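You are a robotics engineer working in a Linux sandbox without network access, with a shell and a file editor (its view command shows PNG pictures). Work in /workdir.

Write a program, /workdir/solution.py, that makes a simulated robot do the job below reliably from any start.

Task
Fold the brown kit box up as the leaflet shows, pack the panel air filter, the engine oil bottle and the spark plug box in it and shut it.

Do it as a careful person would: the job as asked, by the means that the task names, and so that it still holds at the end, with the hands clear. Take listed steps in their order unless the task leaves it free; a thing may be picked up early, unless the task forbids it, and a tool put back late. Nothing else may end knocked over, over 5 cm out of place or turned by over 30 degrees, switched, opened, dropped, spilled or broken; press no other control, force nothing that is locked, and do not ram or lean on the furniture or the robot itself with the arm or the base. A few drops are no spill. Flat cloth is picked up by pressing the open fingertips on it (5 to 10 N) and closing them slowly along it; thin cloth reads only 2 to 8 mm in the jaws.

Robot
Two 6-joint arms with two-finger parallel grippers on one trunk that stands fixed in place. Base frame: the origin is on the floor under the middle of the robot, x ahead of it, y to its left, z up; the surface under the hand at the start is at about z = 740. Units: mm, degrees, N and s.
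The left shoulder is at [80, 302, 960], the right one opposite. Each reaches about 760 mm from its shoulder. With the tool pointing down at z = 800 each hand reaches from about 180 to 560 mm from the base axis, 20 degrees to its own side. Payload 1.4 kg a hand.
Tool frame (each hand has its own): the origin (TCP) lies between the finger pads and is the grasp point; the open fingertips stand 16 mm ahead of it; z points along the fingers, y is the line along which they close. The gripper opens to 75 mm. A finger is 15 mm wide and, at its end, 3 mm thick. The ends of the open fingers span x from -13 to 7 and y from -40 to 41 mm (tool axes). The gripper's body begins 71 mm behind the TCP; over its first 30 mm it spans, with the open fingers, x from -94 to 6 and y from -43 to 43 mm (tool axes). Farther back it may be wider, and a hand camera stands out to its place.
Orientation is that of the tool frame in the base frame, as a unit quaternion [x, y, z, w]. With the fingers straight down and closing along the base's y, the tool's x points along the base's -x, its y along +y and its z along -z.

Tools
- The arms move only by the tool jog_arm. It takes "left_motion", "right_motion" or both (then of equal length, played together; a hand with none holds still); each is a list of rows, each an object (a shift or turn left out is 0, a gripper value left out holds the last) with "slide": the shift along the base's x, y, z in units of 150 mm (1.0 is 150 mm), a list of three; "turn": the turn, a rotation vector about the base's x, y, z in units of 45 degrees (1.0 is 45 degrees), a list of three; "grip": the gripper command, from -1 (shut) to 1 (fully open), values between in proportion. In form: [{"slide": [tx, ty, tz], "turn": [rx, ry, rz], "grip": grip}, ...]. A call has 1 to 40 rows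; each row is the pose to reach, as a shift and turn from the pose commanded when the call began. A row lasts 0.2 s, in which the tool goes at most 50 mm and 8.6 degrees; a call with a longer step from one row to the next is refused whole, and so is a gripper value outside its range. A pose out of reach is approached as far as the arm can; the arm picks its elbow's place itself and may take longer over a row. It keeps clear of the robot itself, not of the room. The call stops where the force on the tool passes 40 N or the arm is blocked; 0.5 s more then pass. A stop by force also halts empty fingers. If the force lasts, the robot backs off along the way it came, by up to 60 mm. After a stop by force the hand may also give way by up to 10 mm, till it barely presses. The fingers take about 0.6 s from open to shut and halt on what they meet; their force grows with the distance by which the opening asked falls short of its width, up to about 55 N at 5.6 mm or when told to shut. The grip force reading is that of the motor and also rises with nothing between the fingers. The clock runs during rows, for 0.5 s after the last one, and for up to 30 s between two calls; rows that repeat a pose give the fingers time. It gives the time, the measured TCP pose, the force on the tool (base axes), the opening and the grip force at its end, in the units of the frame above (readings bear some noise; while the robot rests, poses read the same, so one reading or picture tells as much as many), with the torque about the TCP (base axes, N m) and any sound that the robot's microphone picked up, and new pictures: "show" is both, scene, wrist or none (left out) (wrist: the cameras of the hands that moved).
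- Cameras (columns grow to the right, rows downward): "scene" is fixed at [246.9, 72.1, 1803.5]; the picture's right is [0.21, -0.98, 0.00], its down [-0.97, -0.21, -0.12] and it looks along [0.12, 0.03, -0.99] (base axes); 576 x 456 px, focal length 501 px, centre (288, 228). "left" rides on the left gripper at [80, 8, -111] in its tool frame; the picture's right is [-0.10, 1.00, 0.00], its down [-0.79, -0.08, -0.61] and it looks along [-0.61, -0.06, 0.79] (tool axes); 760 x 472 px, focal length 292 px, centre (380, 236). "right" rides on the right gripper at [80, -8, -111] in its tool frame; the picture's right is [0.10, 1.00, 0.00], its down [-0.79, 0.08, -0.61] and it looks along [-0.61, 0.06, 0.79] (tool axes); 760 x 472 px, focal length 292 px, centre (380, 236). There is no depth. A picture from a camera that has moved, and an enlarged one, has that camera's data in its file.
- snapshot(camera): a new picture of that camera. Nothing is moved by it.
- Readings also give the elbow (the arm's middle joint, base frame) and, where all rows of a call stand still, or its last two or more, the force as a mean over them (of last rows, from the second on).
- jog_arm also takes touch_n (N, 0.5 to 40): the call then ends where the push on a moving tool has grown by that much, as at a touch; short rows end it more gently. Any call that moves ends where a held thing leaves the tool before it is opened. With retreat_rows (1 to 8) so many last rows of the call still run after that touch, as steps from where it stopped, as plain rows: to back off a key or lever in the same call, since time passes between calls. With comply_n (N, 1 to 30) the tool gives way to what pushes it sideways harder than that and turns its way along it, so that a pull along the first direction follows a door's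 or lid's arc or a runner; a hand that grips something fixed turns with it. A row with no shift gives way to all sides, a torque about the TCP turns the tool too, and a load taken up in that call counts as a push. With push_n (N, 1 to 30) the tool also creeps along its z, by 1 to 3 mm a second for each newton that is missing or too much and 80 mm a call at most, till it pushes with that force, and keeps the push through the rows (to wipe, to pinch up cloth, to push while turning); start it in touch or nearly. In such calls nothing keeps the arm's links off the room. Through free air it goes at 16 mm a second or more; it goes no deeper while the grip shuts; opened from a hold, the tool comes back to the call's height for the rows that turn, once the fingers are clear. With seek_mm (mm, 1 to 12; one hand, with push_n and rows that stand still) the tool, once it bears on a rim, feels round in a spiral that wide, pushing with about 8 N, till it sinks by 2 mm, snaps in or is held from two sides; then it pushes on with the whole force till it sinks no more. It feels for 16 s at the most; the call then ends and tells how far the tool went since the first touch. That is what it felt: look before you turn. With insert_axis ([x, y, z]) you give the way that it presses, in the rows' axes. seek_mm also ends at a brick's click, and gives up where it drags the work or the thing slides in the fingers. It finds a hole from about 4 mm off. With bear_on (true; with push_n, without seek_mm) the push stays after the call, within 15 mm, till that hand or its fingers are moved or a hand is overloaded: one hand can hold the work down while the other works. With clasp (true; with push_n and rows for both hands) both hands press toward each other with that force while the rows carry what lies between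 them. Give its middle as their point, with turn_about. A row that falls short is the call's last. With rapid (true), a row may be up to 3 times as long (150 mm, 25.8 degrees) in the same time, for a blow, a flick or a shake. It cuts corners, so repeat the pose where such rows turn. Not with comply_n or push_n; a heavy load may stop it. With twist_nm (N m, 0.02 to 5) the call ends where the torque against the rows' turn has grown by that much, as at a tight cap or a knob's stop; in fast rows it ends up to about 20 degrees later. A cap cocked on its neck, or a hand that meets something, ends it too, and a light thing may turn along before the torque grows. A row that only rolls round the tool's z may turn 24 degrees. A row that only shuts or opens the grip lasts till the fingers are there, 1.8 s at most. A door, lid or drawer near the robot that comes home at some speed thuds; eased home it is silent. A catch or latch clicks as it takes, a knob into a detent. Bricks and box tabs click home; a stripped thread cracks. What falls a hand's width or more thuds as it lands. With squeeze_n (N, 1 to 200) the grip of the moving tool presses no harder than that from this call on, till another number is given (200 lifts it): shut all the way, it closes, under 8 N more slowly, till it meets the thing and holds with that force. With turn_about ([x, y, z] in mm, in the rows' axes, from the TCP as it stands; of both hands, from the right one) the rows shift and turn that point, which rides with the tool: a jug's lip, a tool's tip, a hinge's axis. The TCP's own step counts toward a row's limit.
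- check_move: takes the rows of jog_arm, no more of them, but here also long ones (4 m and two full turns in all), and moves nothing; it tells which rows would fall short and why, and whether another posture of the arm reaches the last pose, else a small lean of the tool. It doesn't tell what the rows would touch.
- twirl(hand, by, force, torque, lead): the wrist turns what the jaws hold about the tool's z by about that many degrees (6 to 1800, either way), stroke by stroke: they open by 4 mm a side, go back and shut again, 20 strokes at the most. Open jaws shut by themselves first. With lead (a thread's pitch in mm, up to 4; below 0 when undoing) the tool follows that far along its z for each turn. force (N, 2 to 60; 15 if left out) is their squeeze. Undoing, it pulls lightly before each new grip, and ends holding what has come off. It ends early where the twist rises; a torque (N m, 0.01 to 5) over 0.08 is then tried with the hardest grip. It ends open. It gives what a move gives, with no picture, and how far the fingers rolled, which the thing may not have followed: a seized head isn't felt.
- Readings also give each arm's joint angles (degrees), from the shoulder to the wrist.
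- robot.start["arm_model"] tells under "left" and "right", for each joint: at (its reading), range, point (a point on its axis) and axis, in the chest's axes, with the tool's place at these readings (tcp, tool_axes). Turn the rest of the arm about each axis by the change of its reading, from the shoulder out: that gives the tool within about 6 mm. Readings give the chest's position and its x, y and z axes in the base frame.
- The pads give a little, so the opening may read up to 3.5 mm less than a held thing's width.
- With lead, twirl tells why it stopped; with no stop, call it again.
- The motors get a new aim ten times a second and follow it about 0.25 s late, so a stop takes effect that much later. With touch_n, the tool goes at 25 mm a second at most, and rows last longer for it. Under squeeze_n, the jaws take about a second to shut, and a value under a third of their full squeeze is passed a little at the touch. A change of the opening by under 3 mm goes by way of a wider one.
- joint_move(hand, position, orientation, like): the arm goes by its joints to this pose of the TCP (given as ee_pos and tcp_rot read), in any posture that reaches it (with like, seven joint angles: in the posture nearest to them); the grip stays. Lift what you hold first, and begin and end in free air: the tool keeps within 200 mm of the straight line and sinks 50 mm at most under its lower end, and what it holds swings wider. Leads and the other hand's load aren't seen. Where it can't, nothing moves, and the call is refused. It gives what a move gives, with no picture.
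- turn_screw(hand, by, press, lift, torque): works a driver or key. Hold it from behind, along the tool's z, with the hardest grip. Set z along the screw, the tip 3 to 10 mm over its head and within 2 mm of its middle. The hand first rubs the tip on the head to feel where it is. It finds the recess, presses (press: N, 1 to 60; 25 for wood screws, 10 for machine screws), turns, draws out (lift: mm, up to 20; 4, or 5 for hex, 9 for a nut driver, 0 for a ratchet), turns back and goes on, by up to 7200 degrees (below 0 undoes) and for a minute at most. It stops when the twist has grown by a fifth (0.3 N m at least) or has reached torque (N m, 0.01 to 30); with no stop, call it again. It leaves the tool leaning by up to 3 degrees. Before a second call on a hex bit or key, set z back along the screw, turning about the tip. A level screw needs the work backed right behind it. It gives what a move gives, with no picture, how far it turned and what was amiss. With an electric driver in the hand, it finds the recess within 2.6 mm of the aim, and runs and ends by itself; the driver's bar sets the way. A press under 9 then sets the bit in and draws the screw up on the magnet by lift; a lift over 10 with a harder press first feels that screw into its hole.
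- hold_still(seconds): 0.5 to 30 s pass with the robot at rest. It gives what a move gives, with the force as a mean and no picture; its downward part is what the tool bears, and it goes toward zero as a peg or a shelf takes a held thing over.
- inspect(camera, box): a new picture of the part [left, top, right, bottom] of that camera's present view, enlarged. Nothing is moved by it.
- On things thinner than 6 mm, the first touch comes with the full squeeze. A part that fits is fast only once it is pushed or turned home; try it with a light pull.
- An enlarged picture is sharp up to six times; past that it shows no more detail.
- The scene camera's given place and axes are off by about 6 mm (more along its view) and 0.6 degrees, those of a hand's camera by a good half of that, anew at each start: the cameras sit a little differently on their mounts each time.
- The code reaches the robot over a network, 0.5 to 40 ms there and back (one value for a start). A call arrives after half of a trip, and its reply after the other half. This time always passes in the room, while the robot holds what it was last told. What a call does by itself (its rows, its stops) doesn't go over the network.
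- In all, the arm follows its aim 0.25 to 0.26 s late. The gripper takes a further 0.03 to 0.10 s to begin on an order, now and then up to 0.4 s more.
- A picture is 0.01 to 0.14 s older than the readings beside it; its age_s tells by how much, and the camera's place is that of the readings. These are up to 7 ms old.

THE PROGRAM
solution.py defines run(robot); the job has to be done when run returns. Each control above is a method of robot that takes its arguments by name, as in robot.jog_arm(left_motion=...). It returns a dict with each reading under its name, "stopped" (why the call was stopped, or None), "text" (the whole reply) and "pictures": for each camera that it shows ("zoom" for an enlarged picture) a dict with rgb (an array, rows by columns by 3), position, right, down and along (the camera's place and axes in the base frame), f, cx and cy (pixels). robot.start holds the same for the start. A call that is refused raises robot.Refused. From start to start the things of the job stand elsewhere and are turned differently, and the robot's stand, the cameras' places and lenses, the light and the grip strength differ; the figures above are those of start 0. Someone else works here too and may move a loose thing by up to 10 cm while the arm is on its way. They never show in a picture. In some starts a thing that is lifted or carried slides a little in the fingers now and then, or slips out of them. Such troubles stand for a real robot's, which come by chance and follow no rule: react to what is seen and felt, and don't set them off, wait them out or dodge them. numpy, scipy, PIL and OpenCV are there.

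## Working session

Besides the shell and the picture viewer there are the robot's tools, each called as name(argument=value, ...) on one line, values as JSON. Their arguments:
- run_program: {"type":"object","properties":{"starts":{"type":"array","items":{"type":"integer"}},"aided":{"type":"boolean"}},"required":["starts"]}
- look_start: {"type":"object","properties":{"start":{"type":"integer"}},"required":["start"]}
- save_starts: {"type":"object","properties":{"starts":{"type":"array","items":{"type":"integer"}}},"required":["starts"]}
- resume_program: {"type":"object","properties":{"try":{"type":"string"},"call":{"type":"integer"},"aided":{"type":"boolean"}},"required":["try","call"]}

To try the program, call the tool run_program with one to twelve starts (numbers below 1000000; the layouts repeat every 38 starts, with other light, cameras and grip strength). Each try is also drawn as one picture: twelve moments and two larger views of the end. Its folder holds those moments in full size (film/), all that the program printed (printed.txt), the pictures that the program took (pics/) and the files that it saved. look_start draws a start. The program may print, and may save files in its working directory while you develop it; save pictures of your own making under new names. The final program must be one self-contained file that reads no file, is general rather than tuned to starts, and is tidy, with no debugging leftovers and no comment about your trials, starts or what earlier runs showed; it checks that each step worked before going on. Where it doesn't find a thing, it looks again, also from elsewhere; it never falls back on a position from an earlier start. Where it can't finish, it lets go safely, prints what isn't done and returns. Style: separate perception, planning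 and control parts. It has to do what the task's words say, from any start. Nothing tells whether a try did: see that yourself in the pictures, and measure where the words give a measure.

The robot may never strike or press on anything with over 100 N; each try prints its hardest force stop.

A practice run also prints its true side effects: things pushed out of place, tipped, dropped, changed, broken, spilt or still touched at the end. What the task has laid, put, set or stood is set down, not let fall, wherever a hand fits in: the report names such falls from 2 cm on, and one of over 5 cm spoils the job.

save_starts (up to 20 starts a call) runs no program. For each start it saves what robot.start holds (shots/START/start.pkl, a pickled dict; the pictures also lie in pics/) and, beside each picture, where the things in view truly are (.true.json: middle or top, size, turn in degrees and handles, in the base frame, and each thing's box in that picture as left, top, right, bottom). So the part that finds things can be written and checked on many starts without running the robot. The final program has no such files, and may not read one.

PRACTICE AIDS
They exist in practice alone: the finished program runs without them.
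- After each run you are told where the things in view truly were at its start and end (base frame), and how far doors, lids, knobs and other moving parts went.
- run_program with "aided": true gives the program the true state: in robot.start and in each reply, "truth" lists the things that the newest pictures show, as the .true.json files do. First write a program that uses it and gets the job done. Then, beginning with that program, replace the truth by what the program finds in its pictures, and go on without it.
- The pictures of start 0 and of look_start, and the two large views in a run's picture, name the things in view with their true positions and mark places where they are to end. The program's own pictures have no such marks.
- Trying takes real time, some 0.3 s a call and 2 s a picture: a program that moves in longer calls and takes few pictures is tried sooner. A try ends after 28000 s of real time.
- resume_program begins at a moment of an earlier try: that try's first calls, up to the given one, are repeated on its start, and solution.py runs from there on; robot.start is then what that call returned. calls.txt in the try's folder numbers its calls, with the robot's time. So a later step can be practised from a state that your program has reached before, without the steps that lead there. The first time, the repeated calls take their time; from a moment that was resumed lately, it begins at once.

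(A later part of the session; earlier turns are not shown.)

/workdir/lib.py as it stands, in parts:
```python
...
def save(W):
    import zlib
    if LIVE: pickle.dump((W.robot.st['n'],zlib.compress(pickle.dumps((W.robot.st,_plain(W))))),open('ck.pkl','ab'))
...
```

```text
truly, parts that move: brown kit box right front ear turns from 90 (shut) to 0 (open) degrees: -0 at the start, -13.3 to 172 on the way, 89.5 at the end; brown kit box right inner wall turns from 90 (shut) to 0 (open) degrees: 0 at the start, 0 to 110.3 on the way, 85.9 at the end; brown kit box right wall top turns from 90 (shut) to 0 (open) degrees: 0 at the start, 0 to 97.5 on the way, 93.4 at the end; brown kit box right outer wall turns from 90 (shut) to 0 (open) degrees: -0 at the start, -0 to 90.7 on the way, 89.5 at the end; brown kit box right back ear turns from 90 (shut) to 0 (open) degrees: 0 at the start, -6.1 to 172 on the way, 89.5 at the end; brown kit box front wall turns from 90 (shut) to 0 (open) degrees: 0 at the start, 0 to 141.1 on the way, 84.8 at the end; brown kit box back wall turns from 90 (shut) to 0 (open) degrees: -0 at the start, -0 to 138.3 on the way, 86.9 at the end; brown kit box right lid wing turns from 90 (shut) to 0 (open) degrees: 0 at the start, -0.7 to 95.1 on the way, 88.9 at the end
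The box is folded, packed and shut.

start 40989: the program ran to its end; ended at 727 s after 532 calls; force stops 5, the hardest at 48 N; side effects: none; picture: runs/132_start40989/film.png
truly, at the start (base frame, mm): brown kit box middle [418.0, -51.0, 741.0], turned -137.0 degrees; panel air filter middle [671.0, 37.0, 750.0], turned 94.0 degrees; brown kit box inside top [421.0, -54.0, 743.0], turned -137.0 degrees; engine oil bottle middle [327.0, -282.0, 752.0], turned -142.0 degrees; spark plug box middle [518.0, 201.0, 752.0], turned -127.0 degrees; brown kit box right back ear middle [393.0, -194.0, 741.0], turned to 0.0 degrees (shut 90.0, open 0.0); brown kit box right outer wall middle [329.0, -135.0, 741.0], turned to -0.0 degrees (shut 90.0, open 0.0); brown kit box right wall top middle [306.0, -158.0, 741.0], turned to 0.0 degrees (shut 90.0, open 0.0); brown kit box right inner wall middle [282.0, -180.0, 741.0], turned to 0.0 degrees (shut 90.0, open 0.0); brown kit box right front ear middle [274.0, -68.0, 741.0], turned to -0.0 degrees (shut 90.0, open 0.0); brown kit box back wall middle [479.0, -115.0, 741.0], turned to -0.0 degrees (shut 90.0, open 0.0); brown kit box right lid wing middle [464.0, -250.0, 741.0], turned to 0.0 degrees (shut 90.0, open 0.0); brown kit box lid middle [538.0, -178.0, 741.0], turned to -0.0 degrees (shut 90.0, open 0.0); brown kit box front wall middle [358.0, 12.0, 741.0], turned to 0.0 degrees (shut 90.0, open 0.0); brown kit box left back ear middle [562.0, -34.0, 741.0], turned to 0.0 degrees (shut 90.0, open 0.0); brown kit box tuck flap middle [595.0, -238.0, 741.0], turned to -0.0 degrees (shut 90.0, open 0.0)
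truly, at the end (base frame, mm): brown kit box middle [440.0, 5.0, 741.0], turned -90.0 degrees; engine oil bottle middle [442.0, -44.0, 755.0], turned -179.0 degrees; spark plug box middle [442.0, 5.0, 755.0], turned 180.0 degrees; brown kit box left front ear middle [406.0, 96.0, 772.0], turned to 89.5 degrees (shut 90.0, open 0.0); brown kit box left wall top middle [441.0, 96.0, 800.0], turned to 89.0 degrees (shut 90.0, open 0.0); brown kit box right wall top middle [440.0, -85.0, 799.0], turned to 92.5 degrees (shut 90.0, open 0.0); brown kit box right front ear middle [404.0, -85.0, 772.0], turned to 89.5 degrees (shut 90.0, open 0.0); brown kit box left outer wall middle [441.0, 99.0, 771.0], turned to 89.5 degrees (shut 90.0, open 0.0); brown kit box right outer wall middle [440.0, -88.0, 771.0], turned to 89.5 degrees (shut 90.0, open 0.0); brown kit box left inner wall middle [441.0, 92.0, 771.0], turned to 90.3 degrees (shut 90.0, open 0.0); brown kit box left lid wing middle [445.0, 88.0, 776.0], turned to 88.9 degrees (shut 90.0, open 0.0); brown kit box right inner wall middle [440.0, -81.0, 771.0], turned to 86.8 degrees (shut 90.0, open 0.0); brown kit box right lid wing middle [443.0, -77.0, 776.0], turned to 88.9 degrees (shut 90.0, open 0.0); box leaflet middle [645.0, -404.0, 873.0], turned -136.0 degrees
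truly, parts that move: brown kit box right back ear turns from 90 (shut) to 0 (open) degrees: 0 at the start, -6.6 to 172 on the way, 89.5 at the end; brown kit box right outer wall turns from 90 (shut) to 0 (open) degrees: -0 at the start, -0 to 90.7 on the way, 89.5 at the end; brown kit box right wall top turns from 90 (shut) to 0 (open) degrees: 0 at the start, 0 to 94.4 on the way, 92.5 at the end; brown kit box right inner wall turns from 90 (shut) to 0 (open) degrees: 0 at the start, 0 to 110.9 on the way, 86.8 at the end; brown kit box right front ear turns from 90 (shut) to 0 (open) degrees: -0 at the start, -11 to 172 on the way, 89.5 at the end; brown kit box back wall turns from 90 (shut) to 0 (open) degrees: -0 at the start, -0 to 138.8 on the way, 87.7 at the end; brown kit box right lid wing turns from 90 (shut) to 0 (open) degrees: 0 at the start, -0.4 to 91.8 on the way, 88.9 at the end; brown kit box lid turns from 90 (shut) to 0 (open) degrees: -0 at the start, -26.5 to 94.7 on the way, 94.6 at the end
Trying to pack the spark plug box: the spark plug box has moved
The box is folded, packed and shut.

start 40482: the program ran to its end; ended at 728 s after 535 calls; force stops 2, the hardest at 41 N; side effects: none; picture: runs/132_start40482/film.png
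truly, at the start (base frame, mm): brown kit box middle [327.0, -94.0, 741.0], turned -92.0 degrees; panel air filter middle [264.0, 256.0, 750.0], turned 151.0 degrees; brown kit box inside top [331.0, -94.0, 743.0], turned -92.0 degrees; engine oil bottle middle [401.0, -337.0, 752.0], turned -144.0 degrees; spark plug box middle [424.0, 191.0, 752.0], turned -59.0 degrees; brown kit box left inner wall middle [333.0, 93.0, 741.0], turned to 0.0 degrees (shut 90.0, open 0.0); brown kit box left wall top middle [332.0, 61.0, 741.0], turned to 0.0 degrees (shut 90.0, open 0.0); brown kit box right back ear middle [410.0, -213.0, 741.0], turned to 0.0 degrees (shut 90.0, open 0.0); brown kit box right outer wall middle [323.0, -216.0, 741.0], turned to -0.0 degrees (shut 90.0, open 0.0); brown kit box left outer wall middle [331.0, 28.0, 741.0], turned to -0.0 degrees (shut 90.0, open 0.0); brown kit box right wall top middle [322.0, -249.0, 741.0], turned to 0.0 degrees (shut 90.0, open 0.0); brown kit box right inner wall middle [321.0, -281.0, 741.0], turned to 0.0 degrees (shut 90.0, open 0.0); brown kit box left front ear middle [244.0, 25.0, 741.0], turned to -0.0 degrees (shut 90.0, open 0.0); brown kit box left back ear middle [417.0, 19.0, 741.0], turned to 0.0 degrees (shut 90.0, open 0.0); brown kit box right lid wing middle [499.0, -203.0, 741.0], turned to 0.0 degrees (shut 90.0, open 0.0); brown kit box right front ear middle [236.0, -207.0, 741.0], turned to -0.0 degrees (shut 90.0, open 0.0)
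truly, at the end (base frame, mm): brown kit box middle [420.0, 2.0, 741.0], turned -88.0 degrees; engine oil bottle middle [424.0, -48.0, 755.0], turned -175.0 degrees; spark plug box middle [421.0, 1.0, 755.0], turned 1.0 degrees; brown kit box left wall top middle [417.0, 92.0, 799.0], turned to 90.5 degrees (shut 90.0, open 0.0); brown kit box left front ear middle [382.0, 91.0, 772.0], turned to 89.5 degrees (shut 90.0, open 0.0); brown kit box right front ear middle [387.0, -89.0, 772.0], turned to 89.5 degrees (shut 90.0, open 0.0); brown kit box right wall top middle [422.0, -88.0, 799.0], turned to 92.8 degrees (shut 90.0, open 0.0); brown kit box left outer wall middle [417.0, 95.0, 771.0], turned to 89.5 degrees (shut 90.0, open 0.0); brown kit box right outer wall middle [422.0, -92.0, 771.0], turned to 89.5 degrees (shut 90.0, open 0.0); brown kit box left inner wall middle [417.0, 88.0, 771.0], turned to 88.8 degrees (shut 90.0, open 0.0); brown kit box left lid wing middle [420.0, 84.0, 776.0], turned to 88.9 degrees (shut 90.0, open 0.0); brown kit box right inner wall middle [422.0, -84.0, 771.0], turned to 86.5 degrees (shut 90.0, open 0.0); brown kit box right lid wing middle [425.0, -80.0, 776.0], turned to 88.9 degrees (shut 90.0, open 0.0)
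truly, parts that move: brown kit box left inner wall turns from 90 (shut) to 0 (open) degrees: 0 at the start, 0 to 105.8 on the way, 88.8 at the end; brown kit box left wall top turns from 90 (shut) to 0 (open) degrees: 0 at the start, 0 to 94.7 on the way, 90.5 at the end; brown kit box right back ear turns from 90 (shut) to 0 (open) degrees: 0 at the start, -9.3 to 171.1 on the way, 89.5 at the end; brown kit box right outer wall turns from 90 (shut) to 0 (open) degrees: -0 at the start, -0 to 90.7 on the way, 89.5 at the end; brown kit box left outer wall turns from 90 (shut) to 0 (open) degrees: -0 at the start, -0 to 90.7 on the way, 89.5 at the end; brown kit box right wall top turns from 90 (shut) to 0 (open) degrees: 0 at the start, 0 to 97.7 on the way, 92.8 at the end; brown kit box right inner wall turns from 90 (shut) to 0 (open) degrees: 0 at the start, 0 to 111.2 on the way, 86.5 at the end; brown kit box left front ear turns from 90 (shut) to 0 (open) degrees: -0 at the start, -17.8 to 172 on the way, 89.5 at the end
Trying to move the panel air filter aside: the left hand missed the panel air filter
The box is folded, packed and shut.

start 41262: the program ran to its end; ended at 794 s after 591 calls; force stops 0; side effects: none; picture: runs/132_start41262/film.png
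truly, at the start (base frame, mm): brown kit box middle [388.0, -102.0, 741.0], turned 112.0 degrees; panel air filter middle [473.0, 212.0, 750.0], turned -146.0 degrees; brown kit box inside top [384.0, -104.0, 743.0], turned 112.0 degrees; engine oil bottle middle [374.0, -400.0, 752.0], turned -132.0 degrees; spark plug box middle [316.0, 186.0, 752.0], turned 89.0 degrees; brown kit box right inner wall middle [318.0, 71.0, 741.0], turned to 0.0 degrees (shut 90.0, open 0.0); brown kit box right wall top middle [330.0, 42.0, 741.0], turned to 0.0 degrees (shut 90.0, open 0.0); brown kit box right outer wall middle [342.0, 12.0, 741.0], turned to -0.0 degrees (shut 90.0, open 0.0); brown kit box right front ear middle [424.0, 38.0, 741.0], turned to -0.0 degrees (shut 90.0, open 0.0); brown kit box right back ear middle [264.0, -27.0, 741.0], turned to 0.0 degrees (shut 90.0, open 0.0); brown kit box back wall middle [306.0, -135.0, 741.0], turned to -0.0 degrees (shut 90.0, open 0.0); brown kit box lid middle [226.0, -167.0, 741.0], turned to -0.0 degrees (shut 90.0, open 0.0); brown kit box left lid wing middle [263.0, -264.0, 741.0], turned to 0.0 degrees (shut 90.0, open 0.0); brown kit box left back ear middle [351.0, -242.0, 741.0], turned to 0.0 degrees (shut 90.0, open 0.0); brown kit box right lid wing middle [186.0, -72.0, 741.0], turned to 0.0 degrees (shut 90.0, open 0.0); brown kit box tuck flap middle [149.0, -198.0, 741.0], turned to -0.0 degrees (shut 90.0, open 0.0)
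truly, at the end (base frame, mm): brown kit box middle [424.0, -7.0, 741.0], turned -90.0 degrees; engine oil bottle middle [425.0, -56.0, 755.0], turned -178.0 degrees; spark plug box middle [427.0, -8.0, 755.0], turned 179.0 degrees; brown kit box right wall top middle [424.0, -97.0, 799.0], turned to 92.8 degrees (shut 90.0, open 0.0); brown kit box right front ear middle [389.0, -97.0, 772.0], turned to 89.5 degrees (shut 90.0, open 0.0); brown kit box left wall top middle [424.0, 83.0, 800.0], turned to 88.3 degrees (shut 90.0, open 0.0); brown kit box left front ear middle [388.0, 83.0, 772.0], turned to 89.5 degrees (shut 90.0, open 0.0); brown kit box right outer wall middle [424.0, -100.0, 771.0], turned to 89.5 degrees (shut 90.0, open 0.0); brown kit box left outer wall middle [424.0, 87.0, 771.0], turned to 89.5 degrees (shut 90.0, open 0.0); brown kit box right inner wall middle [424.0, -93.0, 771.0], turned to 86.5 degrees (shut 90.0, open 0.0); brown kit box right lid wing middle [428.0, -89.0, 776.0], turned to 88.9 degrees (shut 90.0, open 0.0); brown kit box left inner wall middle [424.0, 80.0, 771.0], turned to 91.1 degrees (shut 90.0, open 0.0); brown kit box left lid wing middle [428.0, 76.0, 776.0], turned to 88.8 degrees (shut 90.0, open 0.0)
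truly, parts that move: brown kit box right inner wall turns from 90 (shut) to 0 (open) degrees: 0 at the start, 0 to 109.9 on the way, 86.5 at the end; brown kit box right wall top turns from 90 (shut) to 0 (open) degrees: 0 at the start, 0 to 94.2 on the way, 92.8 at the end; brown kit box right outer wall turns from 90 (shut) to 0 (open) degrees: -0 at the start, -0 to 90.8 on the way, 89.5 at the end; brown kit box right front ear turns from 90 (shut) to 0 (open) degrees: -0 at the start, -17 to 172 on the way, 89.5 at the end; brown kit box right back ear turns from 90 (shut) to 0 (open) degrees: 0 at the start, -9.6 to 172 on the way, 89.5 at the end; brown kit box back wall turns from 90 (shut) to 0 (open) degrees: -0 at the start, -0 to 140.4 on the way, 87.3 at the end; brown kit box lid turns from 90 (shut) to 0 (open) degrees: -0 at the start, -26.9 to 95 on the way, 94.9 at the end; brown kit box left lid wing turns from 90 (shut) to 0 (open) degrees: 0 at the start, -0.3 to 92.5 on the way, 88.8 at the end
The box is folded, packed and shut.

start 40209: the program ran to its end; ended at 675 s after 478 calls; force stops 0; side effects: none; picture: runs/132_start40209/film.png
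truly, at the start (base frame, mm): brown kit box middle [447.0, 116.0, 741.0], turned -91.0 degrees; panel air filter middle [707.0, 382.0, 750.0], turned 102.0 degrees; brown kit box inside top [451.0, 116.0, 743.0], turned -91.0 degrees; engine oil bottle middle [606.0, -219.0, 752.0], turned -38.0 degrees; spark plug box middle [587.0, 332.0, 752.0], turned -159.0 degrees; brown kit box right front ear middle [357.0, 2.0, 741.0], turned to -0.0 degrees (shut 90.0, open 0.0); brown kit box right wall top middle [443.0, -38.0, 741.0], turned to 0.0 degrees (shut 90.0, open 0.0); brown kit box right inner wall middle [442.0, -70.0, 741.0], turned to 0.0 degrees (shut 90.0, open 0.0); brown kit box right outer wall middle [444.0, -6.0, 741.0], turned to -0.0 degrees (shut 90.0, open 0.0); brown kit box front wall middle [359.0, 118.0, 741.0], turned to -0.0 degrees (shut 90.0, open 0.0); brown kit box right back ear middle [531.0, -2.0, 741.0], turned to 0.0 degrees (shut 90.0, open 0.0); brown kit box left front ear middle [363.0, 234.0, 741.0], turned to -0.0 degrees (shut 90.0, open 0.0); brown kit box back wall middle [535.0, 114.0, 741.0], turned to -0.0 degrees (shut 90.0, open 0.0); brown kit box left inner wall middle [451.0, 303.0, 741.0], turned to 0.0 degrees (shut 90.0, open 0.0); brown kit box left outer wall middle [449.0, 239.0, 741.0], turned to -0.0 degrees (shut 90.0, open 0.0); brown kit box left wall top middle [450.0, 271.0, 741.0], turned to 0.0 degrees (shut 90.0, open 0.0)
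truly, at the end (base frame, mm): brown kit box middle [432.0, -1.0, 741.0], turned -88.0 degrees; engine oil bottle middle [436.0, -50.0, 755.0], turned 4.0 degrees; spark plug box middle [435.0, -1.0, 755.0], turned -178.0 degrees; brown kit box left wall top middle [429.0, 90.0, 800.0], turned to 88.0 degrees (shut 90.0, open 0.0); brown kit box left front ear middle [393.0, 88.0, 772.0], turned to 89.5 degrees (shut 90.0, open 0.0); brown kit box right front ear middle [399.0, -92.0, 772.0], turned to 89.5 degrees (shut 90.0, open 0.0); brown kit box right wall top middle [435.0, -91.0, 799.0], turned to 92.7 degrees (shut 90.0, open 0.0); brown kit box left outer wall middle [429.0, 93.0, 771.0], turned to 89.5 degrees (shut 90.0, open 0.0); brown kit box left inner wall middle [429.0, 86.0, 771.0], turned to 91.5 degrees (shut 90.0, open 0.0); brown kit box right outer wall middle [435.0, -94.0, 771.0], turned to 89.5 degrees (shut 90.0, open 0.0); brown kit box left lid wing middle [432.0, 82.0, 776.0], turned to 88.7 degrees (shut 90.0, open 0.0); brown kit box right inner wall middle [435.0, -87.0, 771.0], turned to 86.6 degrees (shut 90.0, open 0.0); brown kit box right lid wing middle [437.0, -83.0, 776.0], turned to 88.9 degrees (shut 90.0, open 0.0)
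truly, parts that move: brown kit box right front ear turns from 90 (shut) to 0 (open) degrees: -0 at the start, -14.7 to 172 on the way, 89.5 at the end; brown kit box right wall top turns from 90 (shut) to 0 (open) degrees: 0 at the start, 0 to 93.4 on the way, 92.7 at the end; brown kit box right inner wall turns from 90 (shut) to 0 (open) degrees: 0 at the start, 0 to 111.3 on the way, 86.6 at the end; brown kit box right outer wall turns from 90 (shut) to 0 (open) degrees: -0 at the start, -0.2 to 90.7 on the way, 89.5 at the end; brown kit box front wall turns from 90 (shut) to 0 (open) degrees: -0 at the start, -0 to 141.8 on the way, 84.7 at the end; brown kit box right back ear turns from 90 (shut) to 0 (open) degrees: 0 at the start, -6.9 to 172 on the way, 89.5 at the end; brown kit box left front ear turns from 90 (shut) to 0 (open) degrees: -0 at the start, -14.7 to 172 on the way, 89.5 at the end; brown kit box back wall turns from 90 (shut) to 0 (open) degrees: -0 at the start, -0 to 138.7 on the way, 88.4 at the end
The box is folded, packed and shut.

start 40638: the program ran to its end; ended at 717 s after 530 calls; force stops 1, the hardest at 40 N; side effects: none; picture: runs/132_start40638/film.png
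truly, at the start (base frame, mm): brown kit box middle [349.0, -46.0, 741.0], turned -108.0 degrees; panel air filter middle [292.0, 293.0, 750.0], turned 81.0 degrees; brown kit box inside top [353.0, -47.0, 743.0], turned -108.0 degrees; engine oil bottle middle [431.0, -340.0, 752.0], turned 133.0 degrees; spark plug box middle [573.0, 160.0, 752.0], turned 71.0 degrees; brown kit box left front ear middle [303.0, 92.0, 741.0], turned to -0.0 degrees (shut 90.0, open 0.0); brown kit box right outer wall middle [311.0, -162.0, 741.0], turned to -0.0 degrees (shut 90.0, open 0.0); brown kit box right back ear middle [395.0, -183.0, 741.0], turned to 0.0 degrees (shut 90.0, open 0.0); brown kit box right wall top middle [300.0, -193.0, 741.0], turned to 0.0 degrees (shut 90.0, open 0.0); brown kit box left outer wall middle [387.0, 71.0, 741.0], turned to -0.0 degrees (shut 90.0, open 0.0); brown kit box left wall top middle [397.0, 101.0, 741.0], turned to 0.0 degrees (shut 90.0, open 0.0); brown kit box right inner wall middle [290.0, -223.0, 741.0], turned to 0.0 degrees (shut 90.0, open 0.0); brown kit box left inner wall middle [407.0, 132.0, 741.0], turned to 0.0 degrees (shut 90.0, open 0.0); brown kit box front wall middle [265.0, -18.0, 741.0], turned to 0.0 degrees (shut 90.0, open 0.0); brown kit box right front ear middle [230.0, -129.0, 741.0], turned to -0.0 degrees (shut 90.0, open 0.0); brown kit box back wall middle [433.0, -73.0, 741.0], turned to -0.0 degrees (shut 90.0, open 0.0)
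truly, at the end (base frame, mm): brown kit box middle [426.0, 0.0, 741.0], turned -91.0 degrees; engine oil bottle middle [428.0, -49.0, 755.0], turned -177.0 degrees; spark plug box middle [427.0, -2.0, 755.0], turned -1.0 degrees; brown kit box left wall top middle [427.0, 90.0, 800.0], turned to 87.7 degrees (shut 90.0, open 0.0); brown kit box left front ear middle [391.0, 91.0, 771.0], turned to 89.5 degrees (shut 90.0, open 0.0); brown kit box right wall top middle [424.0, -90.0, 799.0], turned to 92.7 degrees (shut 90.0, open 0.0); brown kit box right front ear middle [389.0, -90.0, 771.0], turned to 89.5 degrees (shut 90.0, open 0.0); brown kit box left outer wall middle [427.0, 94.0, 771.0], turned to 89.5 degrees (shut 90.0, open 0.0); brown kit box right outer wall middle [424.0, -94.0, 771.0], turned to 89.5 degrees (shut 90.0, open 0.0); brown kit box left inner wall middle [427.0, 86.0, 771.0], turned to 91.6 degrees (shut 90.0, open 0.0); brown kit box right inner wall middle [424.0, -86.0, 771.0], turned to 86.6 degrees (shut 90.0, open 0.0); brown kit box left lid wing middle [429.0, 82.0, 776.0], turned to 88.9 degrees (shut 90.0, open 0.0); brown kit box right lid wing middle [427.0, -82.0, 776.0], turned to 88.9 degrees (shut 90.0, open 0.0)
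truly, parts that move: brown kit box left front ear turns from 90 (shut) to 0 (open) degrees: -0 at the start, -13.2 to 172 on the way, 89.5 at the end; brown kit box right outer wall turns from 90 (shut) to 0 (open) degrees: -0 at the start, -0 to 90.7 on the way, 89.5 at the end; brown kit box right back ear turns from 90 (shut) to 0 (open) degrees: 0 at the start, -7.6 to 172 on the way, 89.5 at the end; brown kit box right wall top turns from 90 (shut) to 0 (open) degrees: 0 at the start, 0 to 95.9 on the way, 92.7 at the end; brown kit box left outer wall turns from 90 (shut) to 0 (open) degrees: -0 at the start, -0 to 90.7 on the way, 89.5 at the end; brown kit box left wall top turns from 90 (shut) to 0 (open) degrees: 0 at the start, 0 to 91.2 on the way, 87.7 at the end; brown kit box right inner wall turns from 90 (shut) to 0 (open) degrees: 0 at the start, 0 to 111.5 on the way, 86.6 at the end; brown kit box left inner wall turns from 90 (shut) to 0 (open) degrees: 0 at the start, 0 to 106.6 on the way, 91.6 at the end
Trying to pack the panel air filter: the panel air filter has moved
The box is folded, packed and shut.

start 40794: the program ran to its end; ended at 683 s after 512 calls; force stops 2, the hardest at 42 N; side effects: none; picture: runs/132_start40794/film.png
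truly, at the start (base frame, mm): brown kit box middle [395.0, 50.0, 741.0], turned -103.0 degrees; panel air filter middle [624.0, 298.0, 750.0], turned 89.0 degrees; brown kit box inside top [399.0, 49.0, 743.0], turned -103.0 degrees; engine oil bottle middle [614.0, -149.0, 752.0], turned -11.0 degrees; spark plug box middle [498.0, 354.0, 752.0], turned 75.0 degrees; brown kit box right front ear middle [284.0, -43.0, 741.0], turned to -0.0 degrees (shut 90.0, open 0.0); brown kit box right outer wall middle [367.0, -69.0, 741.0], turned to -0.0 degrees (shut 90.0, open 0.0); brown kit box front wall middle [310.0, 70.0, 741.0], turned to 0.0 degrees (shut 90.0, open 0.0); brown kit box right wall top middle [360.0, -100.0, 741.0], turned to 0.0 degrees (shut 90.0, open 0.0); brown kit box right inner wall middle [353.0, -131.0, 741.0], turned to 0.0 degrees (shut 90.0, open 0.0); brown kit box right back ear middle [453.0, -82.0, 741.0], turned to 0.0 degrees (shut 90.0, open 0.0); brown kit box back wall middle [481.0, 30.0, 741.0], turned to -0.0 degrees (shut 90.0, open 0.0); brown kit box left front ear middle [337.0, 183.0, 741.0], turned to -0.0 degrees (shut 90.0, open 0.0); brown kit box left outer wall middle [423.0, 170.0, 741.0], turned to -0.0 degrees (shut 90.0, open 0.0); brown kit box right lid wing middle [543.0, -90.0, 741.0], turned to 0.0 degrees (shut 90.0, open 0.0); brown kit box left wall top middle [431.0, 201.0, 741.0], turned to 0.0 degrees (shut 90.0, open 0.0)
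truly, at the end (base frame, mm): brown kit box middle [421.0, 0.0, 741.0], turned -91.0 degrees; panel air filter middle [418.0, 140.0, 750.0], turned -3.0 degrees; brown kit box inside top [425.0, 0.0, 743.0], turned -91.0 degrees; engine oil bottle middle [566.0, -335.0, 752.0], turned -1.0 degrees; spark plug box middle [565.0, 409.0, 752.0], turned 6.0 degrees; brown kit box right wall top middle [420.0, -90.0, 799.0], turned to 92.7 degrees (shut 90.0, open 0.0); brown kit box left wall top middle [422.0, 90.0, 800.0], turned to 83.4 degrees (shut 90.0, open 0.0); brown kit box right front ear middle [386.0, -90.0, 770.0], turned to 89.5 degrees (shut 90.0, open 0.0); brown kit box right lid wing middle [486.0, -104.0, 858.0], turned to 0.0 degrees (shut 90.0, open 0.0); brown kit box left front ear middle [388.0, 91.0, 770.0], turned to 89.5 degrees (shut 90.0, open 0.0); brown kit box left lid wing middle [488.0, 103.0, 858.0], turned to 0.7 degrees (shut 90.0, open 0.0); brown kit box right outer wall middle [420.0, -93.0, 771.0], turned to 89.5 degrees (shut 90.0, open 0.0); brown kit box left outer wall middle [422.0, 94.0, 771.0], turned to 89.5 degrees (shut 90.0, open 0.0); brown kit box right inner wall middle [420.0, -86.0, 771.0], turned to 86.6 degrees (shut 90.0, open 0.0); brown kit box left inner wall middle [422.0, 87.0, 772.0], turned to 95.9 degrees (shut 90.0, open 0.0); brown kit box right back ear middle [455.0, -90.0, 771.0], turned to 89.5 degrees (shut 90.0, open 0.0)
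truly, parts that move: brown kit box right front ear turns from 90 (shut) to 0 (open) degrees: -0 at the start, -11.6 to 172 on the way, 89.5 at the end; brown kit box right outer wall turns from 90 (shut) to 0 (open) degrees: -0 at the start, -0.1 to 90.7 on the way, 89.5 at the end; brown kit box front wall turns from 90 (shut) to 0 (open) degrees: 0 at the start, 0 to 140.3 on the way, 87.5 at the end; brown kit box right wall top turns from 90 (shut) to 0 (open) degrees: 0 at the start, 0 to 95.8 on the way, 92.7 at the end; brown kit box right inner wall turns from 90 (shut) to 0 (open) degrees: 0 at the start, 0 to 110.8 on the way, 86.6 at the end; brown kit box right back ear turns from 90 (shut) to 0 (open) degrees: 0 at the start, -7 to 172 on the way, 89.5 at the end; brown kit box back wall turns from 90 (shut) to 0 (open) degrees: -0 at the start, -0 to 138.8 on the way, 86.9 at the end; brown kit box left front ear turns from 90 (shut) to 0 (open) degrees: -0 at the start, -11.6 to 172 on the way, 89.5 at the end
Trying to pack the panel air filter: the panel air filter has moved
Trying to pack the panel air filter: the left hand missed the panel air filter
Trying to pack the panel air filter: the left hand missed the panel air filter
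Trying to pack the panel air filter: the hand pushed something on its way down to the panel air filter
Stopped: could not pack the panel air filter. Not done: packing the panel air filter, packing the engine oil bottle, packing the spark plug box, shutting the lid.

start 41106: the program ran to its end; ended at 687 s after 477 calls; force stops 0; side effects: none; picture: runs/132_start41106/film.png
truly, at the start (base frame, mm): brown kit box middle [467.0, 11.0, 741.0], turned 131.0 degrees; panel air filter middle [673.0, 252.0, 750.0], turned -147.0 degrees; brown kit box inside top [464.0, 9.0, 743.0], turned 131.0 degrees; engine oil bottle middle [499.0, -359.0, 752.0], turned 148.0 degrees; spark plug box middle [403.0, 401.0, 752.0], turned -110.0 degrees; brown kit box lid middle [336.0, -104.0, 741.0], turned to -0.0 degrees (shut 90.0, open 0.0); brown kit box right lid wing middle [267.0, -27.0, 741.0], turned to 0.0 degrees (shut 90.0, open 0.0); brown kit box back wall middle [401.0, -47.0, 741.0], turned to -0.0 degrees (shut 90.0, open 0.0); brown kit box tuck flap middle [274.0, -158.0, 741.0], turned to -0.0 degrees (shut 90.0, open 0.0); brown kit box right back ear middle [325.0, 41.0, 741.0], turned to 0.0 degrees (shut 90.0, open 0.0); brown kit box left lid wing middle [403.0, -182.0, 741.0], turned to 0.0 degrees (shut 90.0, open 0.0); brown kit box left back ear middle [479.0, -133.0, 741.0], turned to 0.0 degrees (shut 90.0, open 0.0); brown kit box right inner wall middle [344.0, 152.0, 741.0], turned to 0.0 degrees (shut 90.0, open 0.0); brown kit box right wall top middle [365.0, 128.0, 741.0], turned to 0.0 degrees (shut 90.0, open 0.0); brown kit box right outer wall middle [386.0, 104.0, 741.0], turned to -0.0 degrees (shut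 90.0, open 0.0); brown kit box left outer wall middle [548.0, -81.0, 741.0], turned to -0.0 degrees (shut 90.0, open 0.0)
truly, at the end (base frame, mm): brown kit box middle [418.0, 3.0, 741.0], turned -89.0 degrees; engine oil bottle middle [421.0, -45.0, 755.0], turned -178.0 degrees; spark plug box middle [417.0, 3.0, 755.0], turned -179.0 degrees; brown kit box left wall top middle [417.0, 93.0, 799.0], turned to 92.3 degrees (shut 90.0, open 0.0); brown kit box left front ear middle [381.0, 93.0, 771.0], turned to 89.5 degrees (shut 90.0, open 0.0); brown kit box right wall top middle [419.0, -87.0, 799.0], turned to 92.5 degrees (shut 90.0, open 0.0); brown kit box right front ear middle [383.0, -87.0, 771.0], turned to 89.5 degrees (shut 90.0, open 0.0); brown kit box left outer wall middle [417.0, 97.0, 771.0], turned to 89.5 degrees (shut 90.0, open 0.0); brown kit box right outer wall middle [419.0, -90.0, 771.0], turned to 89.5 degrees (shut 90.0, open 0.0); brown kit box left inner wall middle [417.0, 90.0, 771.0], turned to 86.9 degrees (shut 90.0, open 0.0); brown kit box left lid wing middle [419.0, 86.0, 776.0], turned to 88.9 degrees (shut 90.0, open 0.0); brown kit box right inner wall middle [419.0, -83.0, 771.0], turned to 86.8 degrees (shut 90.0, open 0.0); brown kit box right lid wing middle [421.0, -79.0, 776.0], turned to 88.9 degrees (shut 90.0, open 0.0)
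truly, parts that move: brown kit box lid turns from 90 (shut) to 0 (open) degrees: -0 at the start, -27.2 to 93.5 on the way, 93.5 at the end; brown kit box right lid wing turns from 90 (shut) to 0 (open) degrees: 0 at the start, -0.7 to 91.7 on the way, 88.9 at the end; brown kit box back wall turns from 90 (shut) to 0 (open) degrees: -0 at the start, -0 to 140 on the way, 88.8 at the end; brown kit box tuck flap turns from 90 (shut) to 0 (open) degrees: -0 at the start, -1.1 to 104.6 on the way, 85.7 at the end; brown kit box right back ear turns from 90 (shut) to 0 (open) degrees: 0 at the start, -8.4 to 171.2 on the way, 89.5 at the end; brown kit box left lid wing turns from 90 (shut) to 0 (open) degrees: 0 at the start, 0 to 92.3 on the way, 88.9 at the end; brown kit box left back ear turns from 90 (shut) to 0 (open) degrees: 0 at the start, -2.8 to 171.6 on the way, 89.5 at the end; brown kit box right inner wall turns from 90 (shut) to 0 (open) degrees: 0 at the start, 0 to 108.3 on the way, 86.8 at the end
The box is folded, packed and shut.

start 41301: the program ran to its end; ended at 685 s after 479 calls; force stops 2, the hardest at 46 N; side effects: none; picture: runs/132_start41301/film.png
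truly, at the start (base frame, mm): brown kit box middle [459.0, -99.0, 741.0], turned 49.0 degrees; panel air filter middle [490.0, 309.0, 750.0], turned 64.0 degrees; brown kit box inside top [456.0, -96.0, 743.0], turned 49.0 degrees; engine oil bottle middle [573.0, -353.0, 752.0], turned 87.0 degrees; spark plug box middle [631.0, 279.0, 752.0], turned 126.0 degrees; brown kit box tuck flap middle [266.0, 71.0, 741.0], turned to -0.0 degrees (shut 90.0, open 0.0); brown kit box lid middle [328.0, 17.0, 741.0], turned to -0.0 degrees (shut 90.0, open 0.0); brown kit box right lid wing middle [395.0, 95.0, 741.0], turned to 0.0 degrees (shut 90.0, open 0.0); brown kit box left back ear middle [317.0, -128.0, 741.0], turned to 0.0 degrees (shut 90.0, open 0.0); brown kit box left wall top middle [356.0, -215.0, 741.0], turned to 0.0 degrees (shut 90.0, open 0.0); brown kit box left outer wall middle [378.0, -191.0, 741.0], turned to -0.0 degrees (shut 90.0, open 0.0); brown kit box left inner wall middle [335.0, -239.0, 741.0], turned to 0.0 degrees (shut 90.0, open 0.0); brown kit box left lid wing middle [259.0, -60.0, 741.0], turned to 0.0 degrees (shut 90.0, open 0.0); brown kit box back wall middle [393.0, -40.0, 741.0], turned to -0.0 degrees (shut 90.0, open 0.0); brown kit box right back ear middle [470.0, 46.0, 741.0], turned to 0.0 degrees (shut 90.0, open 0.0); brown kit box left front ear middle [447.0, -243.0, 741.0], turned to -0.0 degrees (shut 90.0, open 0.0)
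truly, at the end (base frame, mm): brown kit box middle [425.0, 2.0, 741.0], turned -88.0 degrees; engine oil bottle middle [428.0, -47.0, 755.0], turned 6.0 degrees; spark plug box middle [421.0, 1.0, 755.0], turned -178.0 degrees; brown kit box left wall top middle [422.0, 92.0, 799.0], turned to 93.4 degrees (shut 90.0, open 0.0); brown kit box left front ear middle [387.0, 91.0, 771.0], turned to 89.5 degrees (shut 90.0, open 0.0); brown kit box right front ear middle [393.0, -89.0, 771.0], turned to 89.5 degrees (shut 90.0, open 0.0); brown kit box right wall top middle [429.0, -88.0, 799.0], turned to 92.8 degrees (shut 90.0, open 0.0); brown kit box left outer wall middle [422.0, 96.0, 771.0], turned to 89.5 degrees (shut 90.0, open 0.0); brown kit box right outer wall middle [429.0, -91.0, 771.0], turned to 89.5 degrees (shut 90.0, open 0.0); brown kit box left inner wall middle [422.0, 88.0, 771.0], turned to 85.9 degrees (shut 90.0, open 0.0); brown kit box left lid wing middle [426.0, 85.0, 776.0], turned to 88.9 degrees (shut 90.0, open 0.0); brown kit box right inner wall middle [429.0, -84.0, 771.0], turned to 86.5 degrees (shut 90.0, open 0.0); brown kit box right lid wing middle [432.0, -80.0, 776.0], turned to 88.9 degrees (shut 90.0, open 0.0); brown kit box left back ear middle [456.0, 93.0, 770.0], turned to 89.5 degrees (shut 90.0, open 0.0)
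truly, parts that move: brown kit box tuck flap turns from 90 (shut) to 0 (open) degrees: -0 at the start, -1.3 to 106 on the way, 84.6 at the end; brown kit box lid turns from 90 (shut) to 0 (open) degrees: -0 at the start, -27.1 to 94.5 on the way, 94.4 at the end; brown kit box right lid wing turns from 90 (shut) to 0 (open) degrees: 0 at the start, 0 to 94.8 on the way, 88.9 at the end; brown kit box left back ear turns from 90 (shut) to 0 (open) degrees: 0 at the start, -3.6 to 172 on the way, 89.5 at the end; brown kit box left wall top turns from 90 (shut) to 0 (open) degrees: 0 at the start, 0 to 94.6 on the way, 93.4 at the end; brown kit box left outer wall turns from 90 (shut) to 0 (open) degrees: -0 at the start, -0 to 90.9 on the way, 89.5 at the end; brown kit box left inner wall turns from 90 (shut) to 0 (open) degrees: 0 at the start, 0 to 107.9 on the way, 85.9 at the end; brown kit box left lid wing turns from 90 (shut) to 0 (open) degrees: 0 at the start, 0 to 90.3 on the way, 88.9 at the end
Trying to move the panel air filter aside: stopped in row 8 (left hand): the held thing left the tool; the commanded pose is now the measured one
The box is folded, packed and shut.

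start 41457: the program ran to its end; ended at 691 s after 493 calls; force stops 2, the hardest at 46 N; side effects: none; picture: runs/132_start41457/film.png
truly, at the start (base frame, mm): brown kit box middle [426.0, -120.0, 741.0], turned -72.0 degrees; panel air filter middle [604.0, 187.0, 750.0], turned 66.0 degrees; brown kit box inside top [429.0, -119.0, 743.0], turned -72.0 degrees; engine oil bottle middle [424.0, -390.0, 752.0], turned 33.0 degrees; spark plug box middle [412.0, 183.0, 752.0], turned -122.0 degrees; brown kit box front wall middle [342.0, -148.0, 741.0], turned to 0.0 degrees (shut 90.0, open 0.0); brown kit box right front ear middle [380.0, -257.0, 741.0], turned to -0.0 degrees (shut 90.0, open 0.0); brown kit box right outer wall middle [464.0, -236.0, 741.0], turned to -0.0 degrees (shut 90.0, open 0.0); brown kit box left front ear middle [307.0, -37.0, 741.0], turned to -0.0 degrees (shut 90.0, open 0.0); brown kit box right wall top middle [475.0, -267.0, 741.0], turned to 0.0 degrees (shut 90.0, open 0.0); brown kit box left outer wall middle [387.0, -4.0, 741.0], turned to -0.0 degrees (shut 90.0, open 0.0); brown kit box back wall middle [509.0, -92.0, 741.0], turned to -0.0 degrees (shut 90.0, open 0.0); brown kit box right inner wall middle [485.0, -297.0, 741.0], turned to 0.0 degrees (shut 90.0, open 0.0); brown kit box right back ear middle [545.0, -203.0, 741.0], turned to 0.0 degrees (shut 90.0, open 0.0); brown kit box left wall top middle [377.0, 27.0, 741.0], turned to 0.0 degrees (shut 90.0, open 0.0); brown kit box left back ear middle [471.0, 17.0, 741.0], turned to 0.0 degrees (shut 90.0, open 0.0)
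truly, at the end (base frame, mm): brown kit box middle [423.0, 3.0, 741.0], turned -88.0 degrees; engine oil bottle middle [431.0, -47.0, 755.0], turned 5.0 degrees; spark plug box middle [424.0, 2.0, 755.0], turned -177.0 degrees; brown kit box left wall top middle [420.0, 93.0, 800.0], turned to 86.7 degrees (shut 90.0, open 0.0); brown kit box left front ear middle [384.0, 92.0, 772.0], turned to 89.5 degrees (shut 90.0, open 0.0); brown kit box right front ear middle [391.0, -88.0, 772.0], turned to 89.5 degrees (shut 90.0, open 0.0); brown kit box right wall top middle [427.0, -87.0, 799.0], turned to 92.7 degrees (shut 90.0, open 0.0); brown kit box left outer wall middle [420.0, 96.0, 771.0], turned to 89.5 degrees (shut 90.0, open 0.0); brown kit box left inner wall middle [420.0, 89.0, 771.0], turned to 92.6 degrees (shut 90.0, open 0.0); brown kit box left lid wing middle [424.0, 85.0, 776.0], turned to 88.9 degrees (shut 90.0, open 0.0); brown kit box right outer wall middle [427.0, -90.0, 771.0], turned to 89.5 degrees (shut 90.0, open 0.0); brown kit box right inner wall middle [427.0, -83.0, 771.0], turned to 86.6 degrees (shut 90.0, open 0.0); brown kit box right lid wing middle [430.0, -79.0, 776.0], turned to 88.9 degrees (shut 90.0, open 0.0)
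truly, parts that move: brown kit box front wall turns from 90 (shut) to 0 (open) degrees: 0 at the start, 0 to 139.8 on the way, 84.7 at the end; brown kit box right front ear turns from 90 (shut) to 0 (open) degrees: -0 at the start, -10.5 to 172 on the way, 89.5 at the end; brown kit box right outer wall turns from 90 (shut) to 0 (open) degrees: -0 at the start, -0 to 90.8 on the way, 89.5 at the end; brown kit box left front ear turns from 90 (shut) to 0 (open) degrees: -0 at the start, -10.5 to 172 on the way, 89.5 at the end; brown kit box right wall top turns from 90 (shut) to 0 (open) degrees: 0 at the start, 0 to 94.3 on the way, 92.7 at the end; brown kit box left outer wall turns from 90 (shut) to 0 (open) degrees: -0 at the start, -0 to 90.7 on the way, 89.5 at the end; brown kit box back wall turns from 90 (shut) to 0 (open) degrees: -0 at the start, -0.1 to 139.7 on the way, 87.3 at the end; brown kit box right inner wall turns from 90 (shut) to 0 (open) degrees: 0 at the start, 0 to 109.6 on the way, 86.6 at the end
The box is folded, packed and shut.
```

View /workdir/runs/132_start40794/film.png

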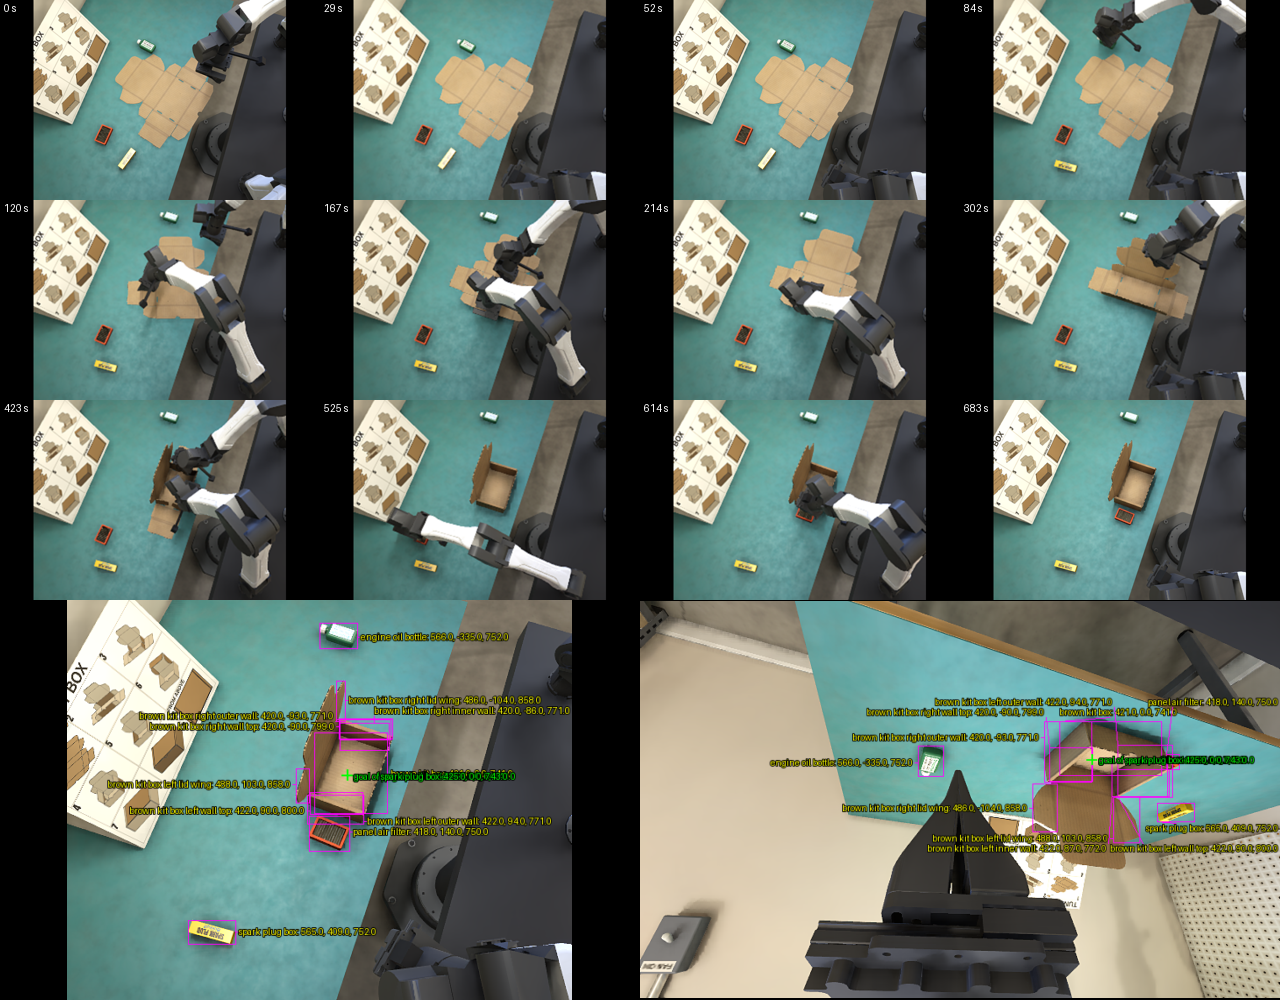

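```bash
cd /workdir && cp -r src src_132 && sed -n '395,512p' runs/132_start40794/calls.txt | cut -c1-110 | awk '{printf "%s | ", $0} NR%3==0{print ""}' | cut -c1-240; ls runs/132_start40794/pics | tail -70 | grep png | tr '\n' ' '
```

```text
395 556.5 s jog_arm | 396 556.5 s inspect | 397 556.5 s inspect | 
398 556.6 s inspect | 399 557.7 s inspect | 400 557.8 s inspect | 
401 557.8 s inspect | 402 559.0 s inspect | 403 559.1 s inspect | 
404 560.6 s joint_move | 405 561.6 s jog_arm | 406 562.5 s jog_arm | 
407 564.2 s jog_arm | 408 566.5 s jog_arm | 409 568.3 s jog_arm | 
410 569.4 s jog_arm | 411 570.8 s joint_move | 412 572.5 s jog_arm | 
413 572.5 s inspect | 414 572.6 s inspect | 415 572.6 s inspect | 
416 575.0 s joint_move | 417 576.7 s jog_arm | 418 577.4 s jog_arm | 
419 577.4 s snapshot | 420 578.5 s jog_arm | 421 578.5 s snapshot | 
422 579.5 s jog_arm | 423 580.9 s jog_arm | 424 582.6 s jog_arm | 
425 584.5 s jog_arm | 426 586.1 s joint_move | 427 587.9 s jog_arm | 
428 587.9 s inspect | 429 587.9 s inspect | 430 588.0 s inspect | 
431 589.1 s inspect | 432 589.1 s inspect | 433 590.8 s joint_move | 
434 592.5 s jog_arm | 435 593.2 s jog_arm | 436 593.2 s snapshot | 
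437 594.5 s jog_arm | 438 600.6 s jog_arm | 439 602.1 s hold_still | 
440 603.0 s jog_arm | 441 604.4 s jog_arm | 442 606.1 s jog_arm | 
443 608.0 s jog_arm | 444 609.4 s joint_move | 445 611.4 s jog_arm | 
446 611.4 s inspect | 447 611.4 s inspect | 448 611.5 s inspect | 
449 612.4 s inspect | 450 612.4 s inspect | 451 614.1 s joint_move | 
452 615.8 s jog_arm | 453 616.5 s jog_arm | 454 616.5 s snapshot | 
455 617.8 s jog_arm | 456 623.9 s jog_arm | 457 625.4 s hold_still | 
458 626.3 s jog_arm | 459 627.7 s jog_arm | 460 629.4 s jog_arm | 
461 631.1 s jog_arm | 462 632.5 s joint_move | 463 634.2 s jog_arm | 
464 634.2 s inspect | 465 634.3 s inspect | 466 634.3 s inspect | 
467 635.4 s inspect | 468 635.4 s inspect | 469 637.2 s joint_move | 
470 638.1 s jog_arm | 471 639.3 s jog_arm | 472 641.2 s jog_arm | 
473 643.5 s jog_arm | 474 645.2 s jog_arm | 475 646.4 s jog_arm | 
476 647.8 s joint_move | 477 649.5 s jog_arm | 478 649.5 s inspect | 
479 649.6 s inspect | 480 649.6 s inspect | 481 652.0 s joint_move | 
482 653.8 s jog_arm | 483 654.5 s jog_arm | 484 654.5 s snapshot | 
485 655.9 s jog_arm | 486 658.6 s jog_arm | 487 659.5 s jog_arm | 
488 660.9 s jog_arm | 489 662.6 s jog_arm | 490 664.3 s jog_arm | 
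491 665.7 s joint_move | 492 667.4 s jog_arm | 493 667.4 s inspect | 
494 667.5 s inspect | 495 667.5 s inspect | 496 668.6 s inspect | 
497 668.7 s inspect | 498 668.7 s inspect | 499 669.7 s inspect | 
500 669.8 s inspect | 501 671.5 s joint_move | 502 672.4 s jog_arm | 
503 673.3 s jog_arm | 504 675.0 s jog_arm | 505 677.4 s jog_arm | 
506 679.1 s jog_arm | 507 680.2 s jog_arm | 508 681.6 s joint_move | 
509 683.3 s jog_arm | 510 683.4 s inspect | 511 683.4 s inspect | 
512 683.5 s inspect | 
463_zoom.png 467_left.png 469_left.png 477_zoom.png 478_zoom.png 479_zoom.png 480_zoom.png 481_zoom.png 485_left.png 495_zoom.png 496_zoom.png 497_zoom.png 498_zoom.png 499_zoom.png 504_left.png 514_zoom.png 515_zoom.png 516_zoom.png 517_zoom.png 518_zoom.png 529_zoom.png 530_zoom.png 531_zoom.png 535_left.png 544_zoom.png 545_zoom.png 546_zoom.png 547_zoom.png 548_zoom.png 549_zoom.png 550_zoom.png 551_zoom.png 562_zoom.png 563_zoom.png 564_zoom.png 
```

```bash
cd /workdir && ls runs/132_start40794/pics | grep png | sed -n '/^4[3-9]/p;/^5/p' | tr '\n' ' '; cat > tmp/mont.py <<'E'
import sys
from PIL import Image, ImageDraw
d=sys.argv[1]; names=sys.argv[2:]
W,H=420,280; cols=3
im=Image.new('RGB',(W*cols,H*((len(names)+cols-1)//cols)))
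for k,n in enumerate(names):
    p=Image.open(f'runs/{d}/pics/{n}.png').convert('RGB'); p.thumbnail((W,H)); im.paste(p,(k%cols*W,k//cols*H)); ImageDraw.Draw(im).text((k%cols*W+3,k//cols*H+3),n,fill='red')
im.save('tmp/mont.png')
E
python tmp/mont.py 132_start40794 467_left 469_left 480_zoom 485_left 498_zoom 504_left 517_zoom 535_left 550_zoom; sed -n '368,396p' runs/132_start40794/calls.txt | tr '\n' '|'
```

```text
444_zoom.png 445_zoom.png 446_zoom.png 447_zoom.png 448_zoom.png 449_zoom.png 450_zoom.png 451_zoom.png 461_zoom.png 462_zoom.png 463_zoom.png 467_left.png 469_left.png 477_zoom.png 478_zoom.png 479_zoom.png 480_zoom.png 481_zoom.png 485_left.png 495_zoom.png 496_zoom.png 497_zoom.png 498_zoom.png 499_zoom.png 504_left.png 514_zoom.png 515_zoom.png 516_zoom.png 517_zoom.png 518_zoom.png 529_zoom.png 530_zoom.png 531_zoom.png 535_left.png 544_zoom.png 545_zoom.png 546_zoom.png 547_zoom.png 548_zoom.png 549_zoom.png 550_zoom.png 551_zoom.png 562_zoom.png 563_zoom.png 564_zoom.png 368 524.4 s jog_arm|369 525.3 s jog_arm|370 526.0 s jog_arm|371 528.4 s jog_arm|372 529.5 s jog_arm|373 531.1 s joint_move|374 531.1 s inspect|375 531.1 s inspect|376 531.2 s inspect|377 532.3 s inspect|378 532.3 s inspect|379 534.3 s joint_move|380 536.5 s jog_arm|381 537.2 s jog_arm|382 537.2 s snapshot|383 538.5 s jog_arm|384 541.2 s jog_arm|385 542.1 s jog_arm|386 545.3 s jog_arm|387 546.8 s jog_arm|388 547.6 s jog_arm|389 548.7 s jog_arm|390 549.5 s jog_arm|391 550.8 s jog_arm|392 551.9 s jog_arm|393 553.4 s jog_arm|394 554.7 s joint_move|395 556.5 s jog_arm|396 556.5 s inspect|
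```

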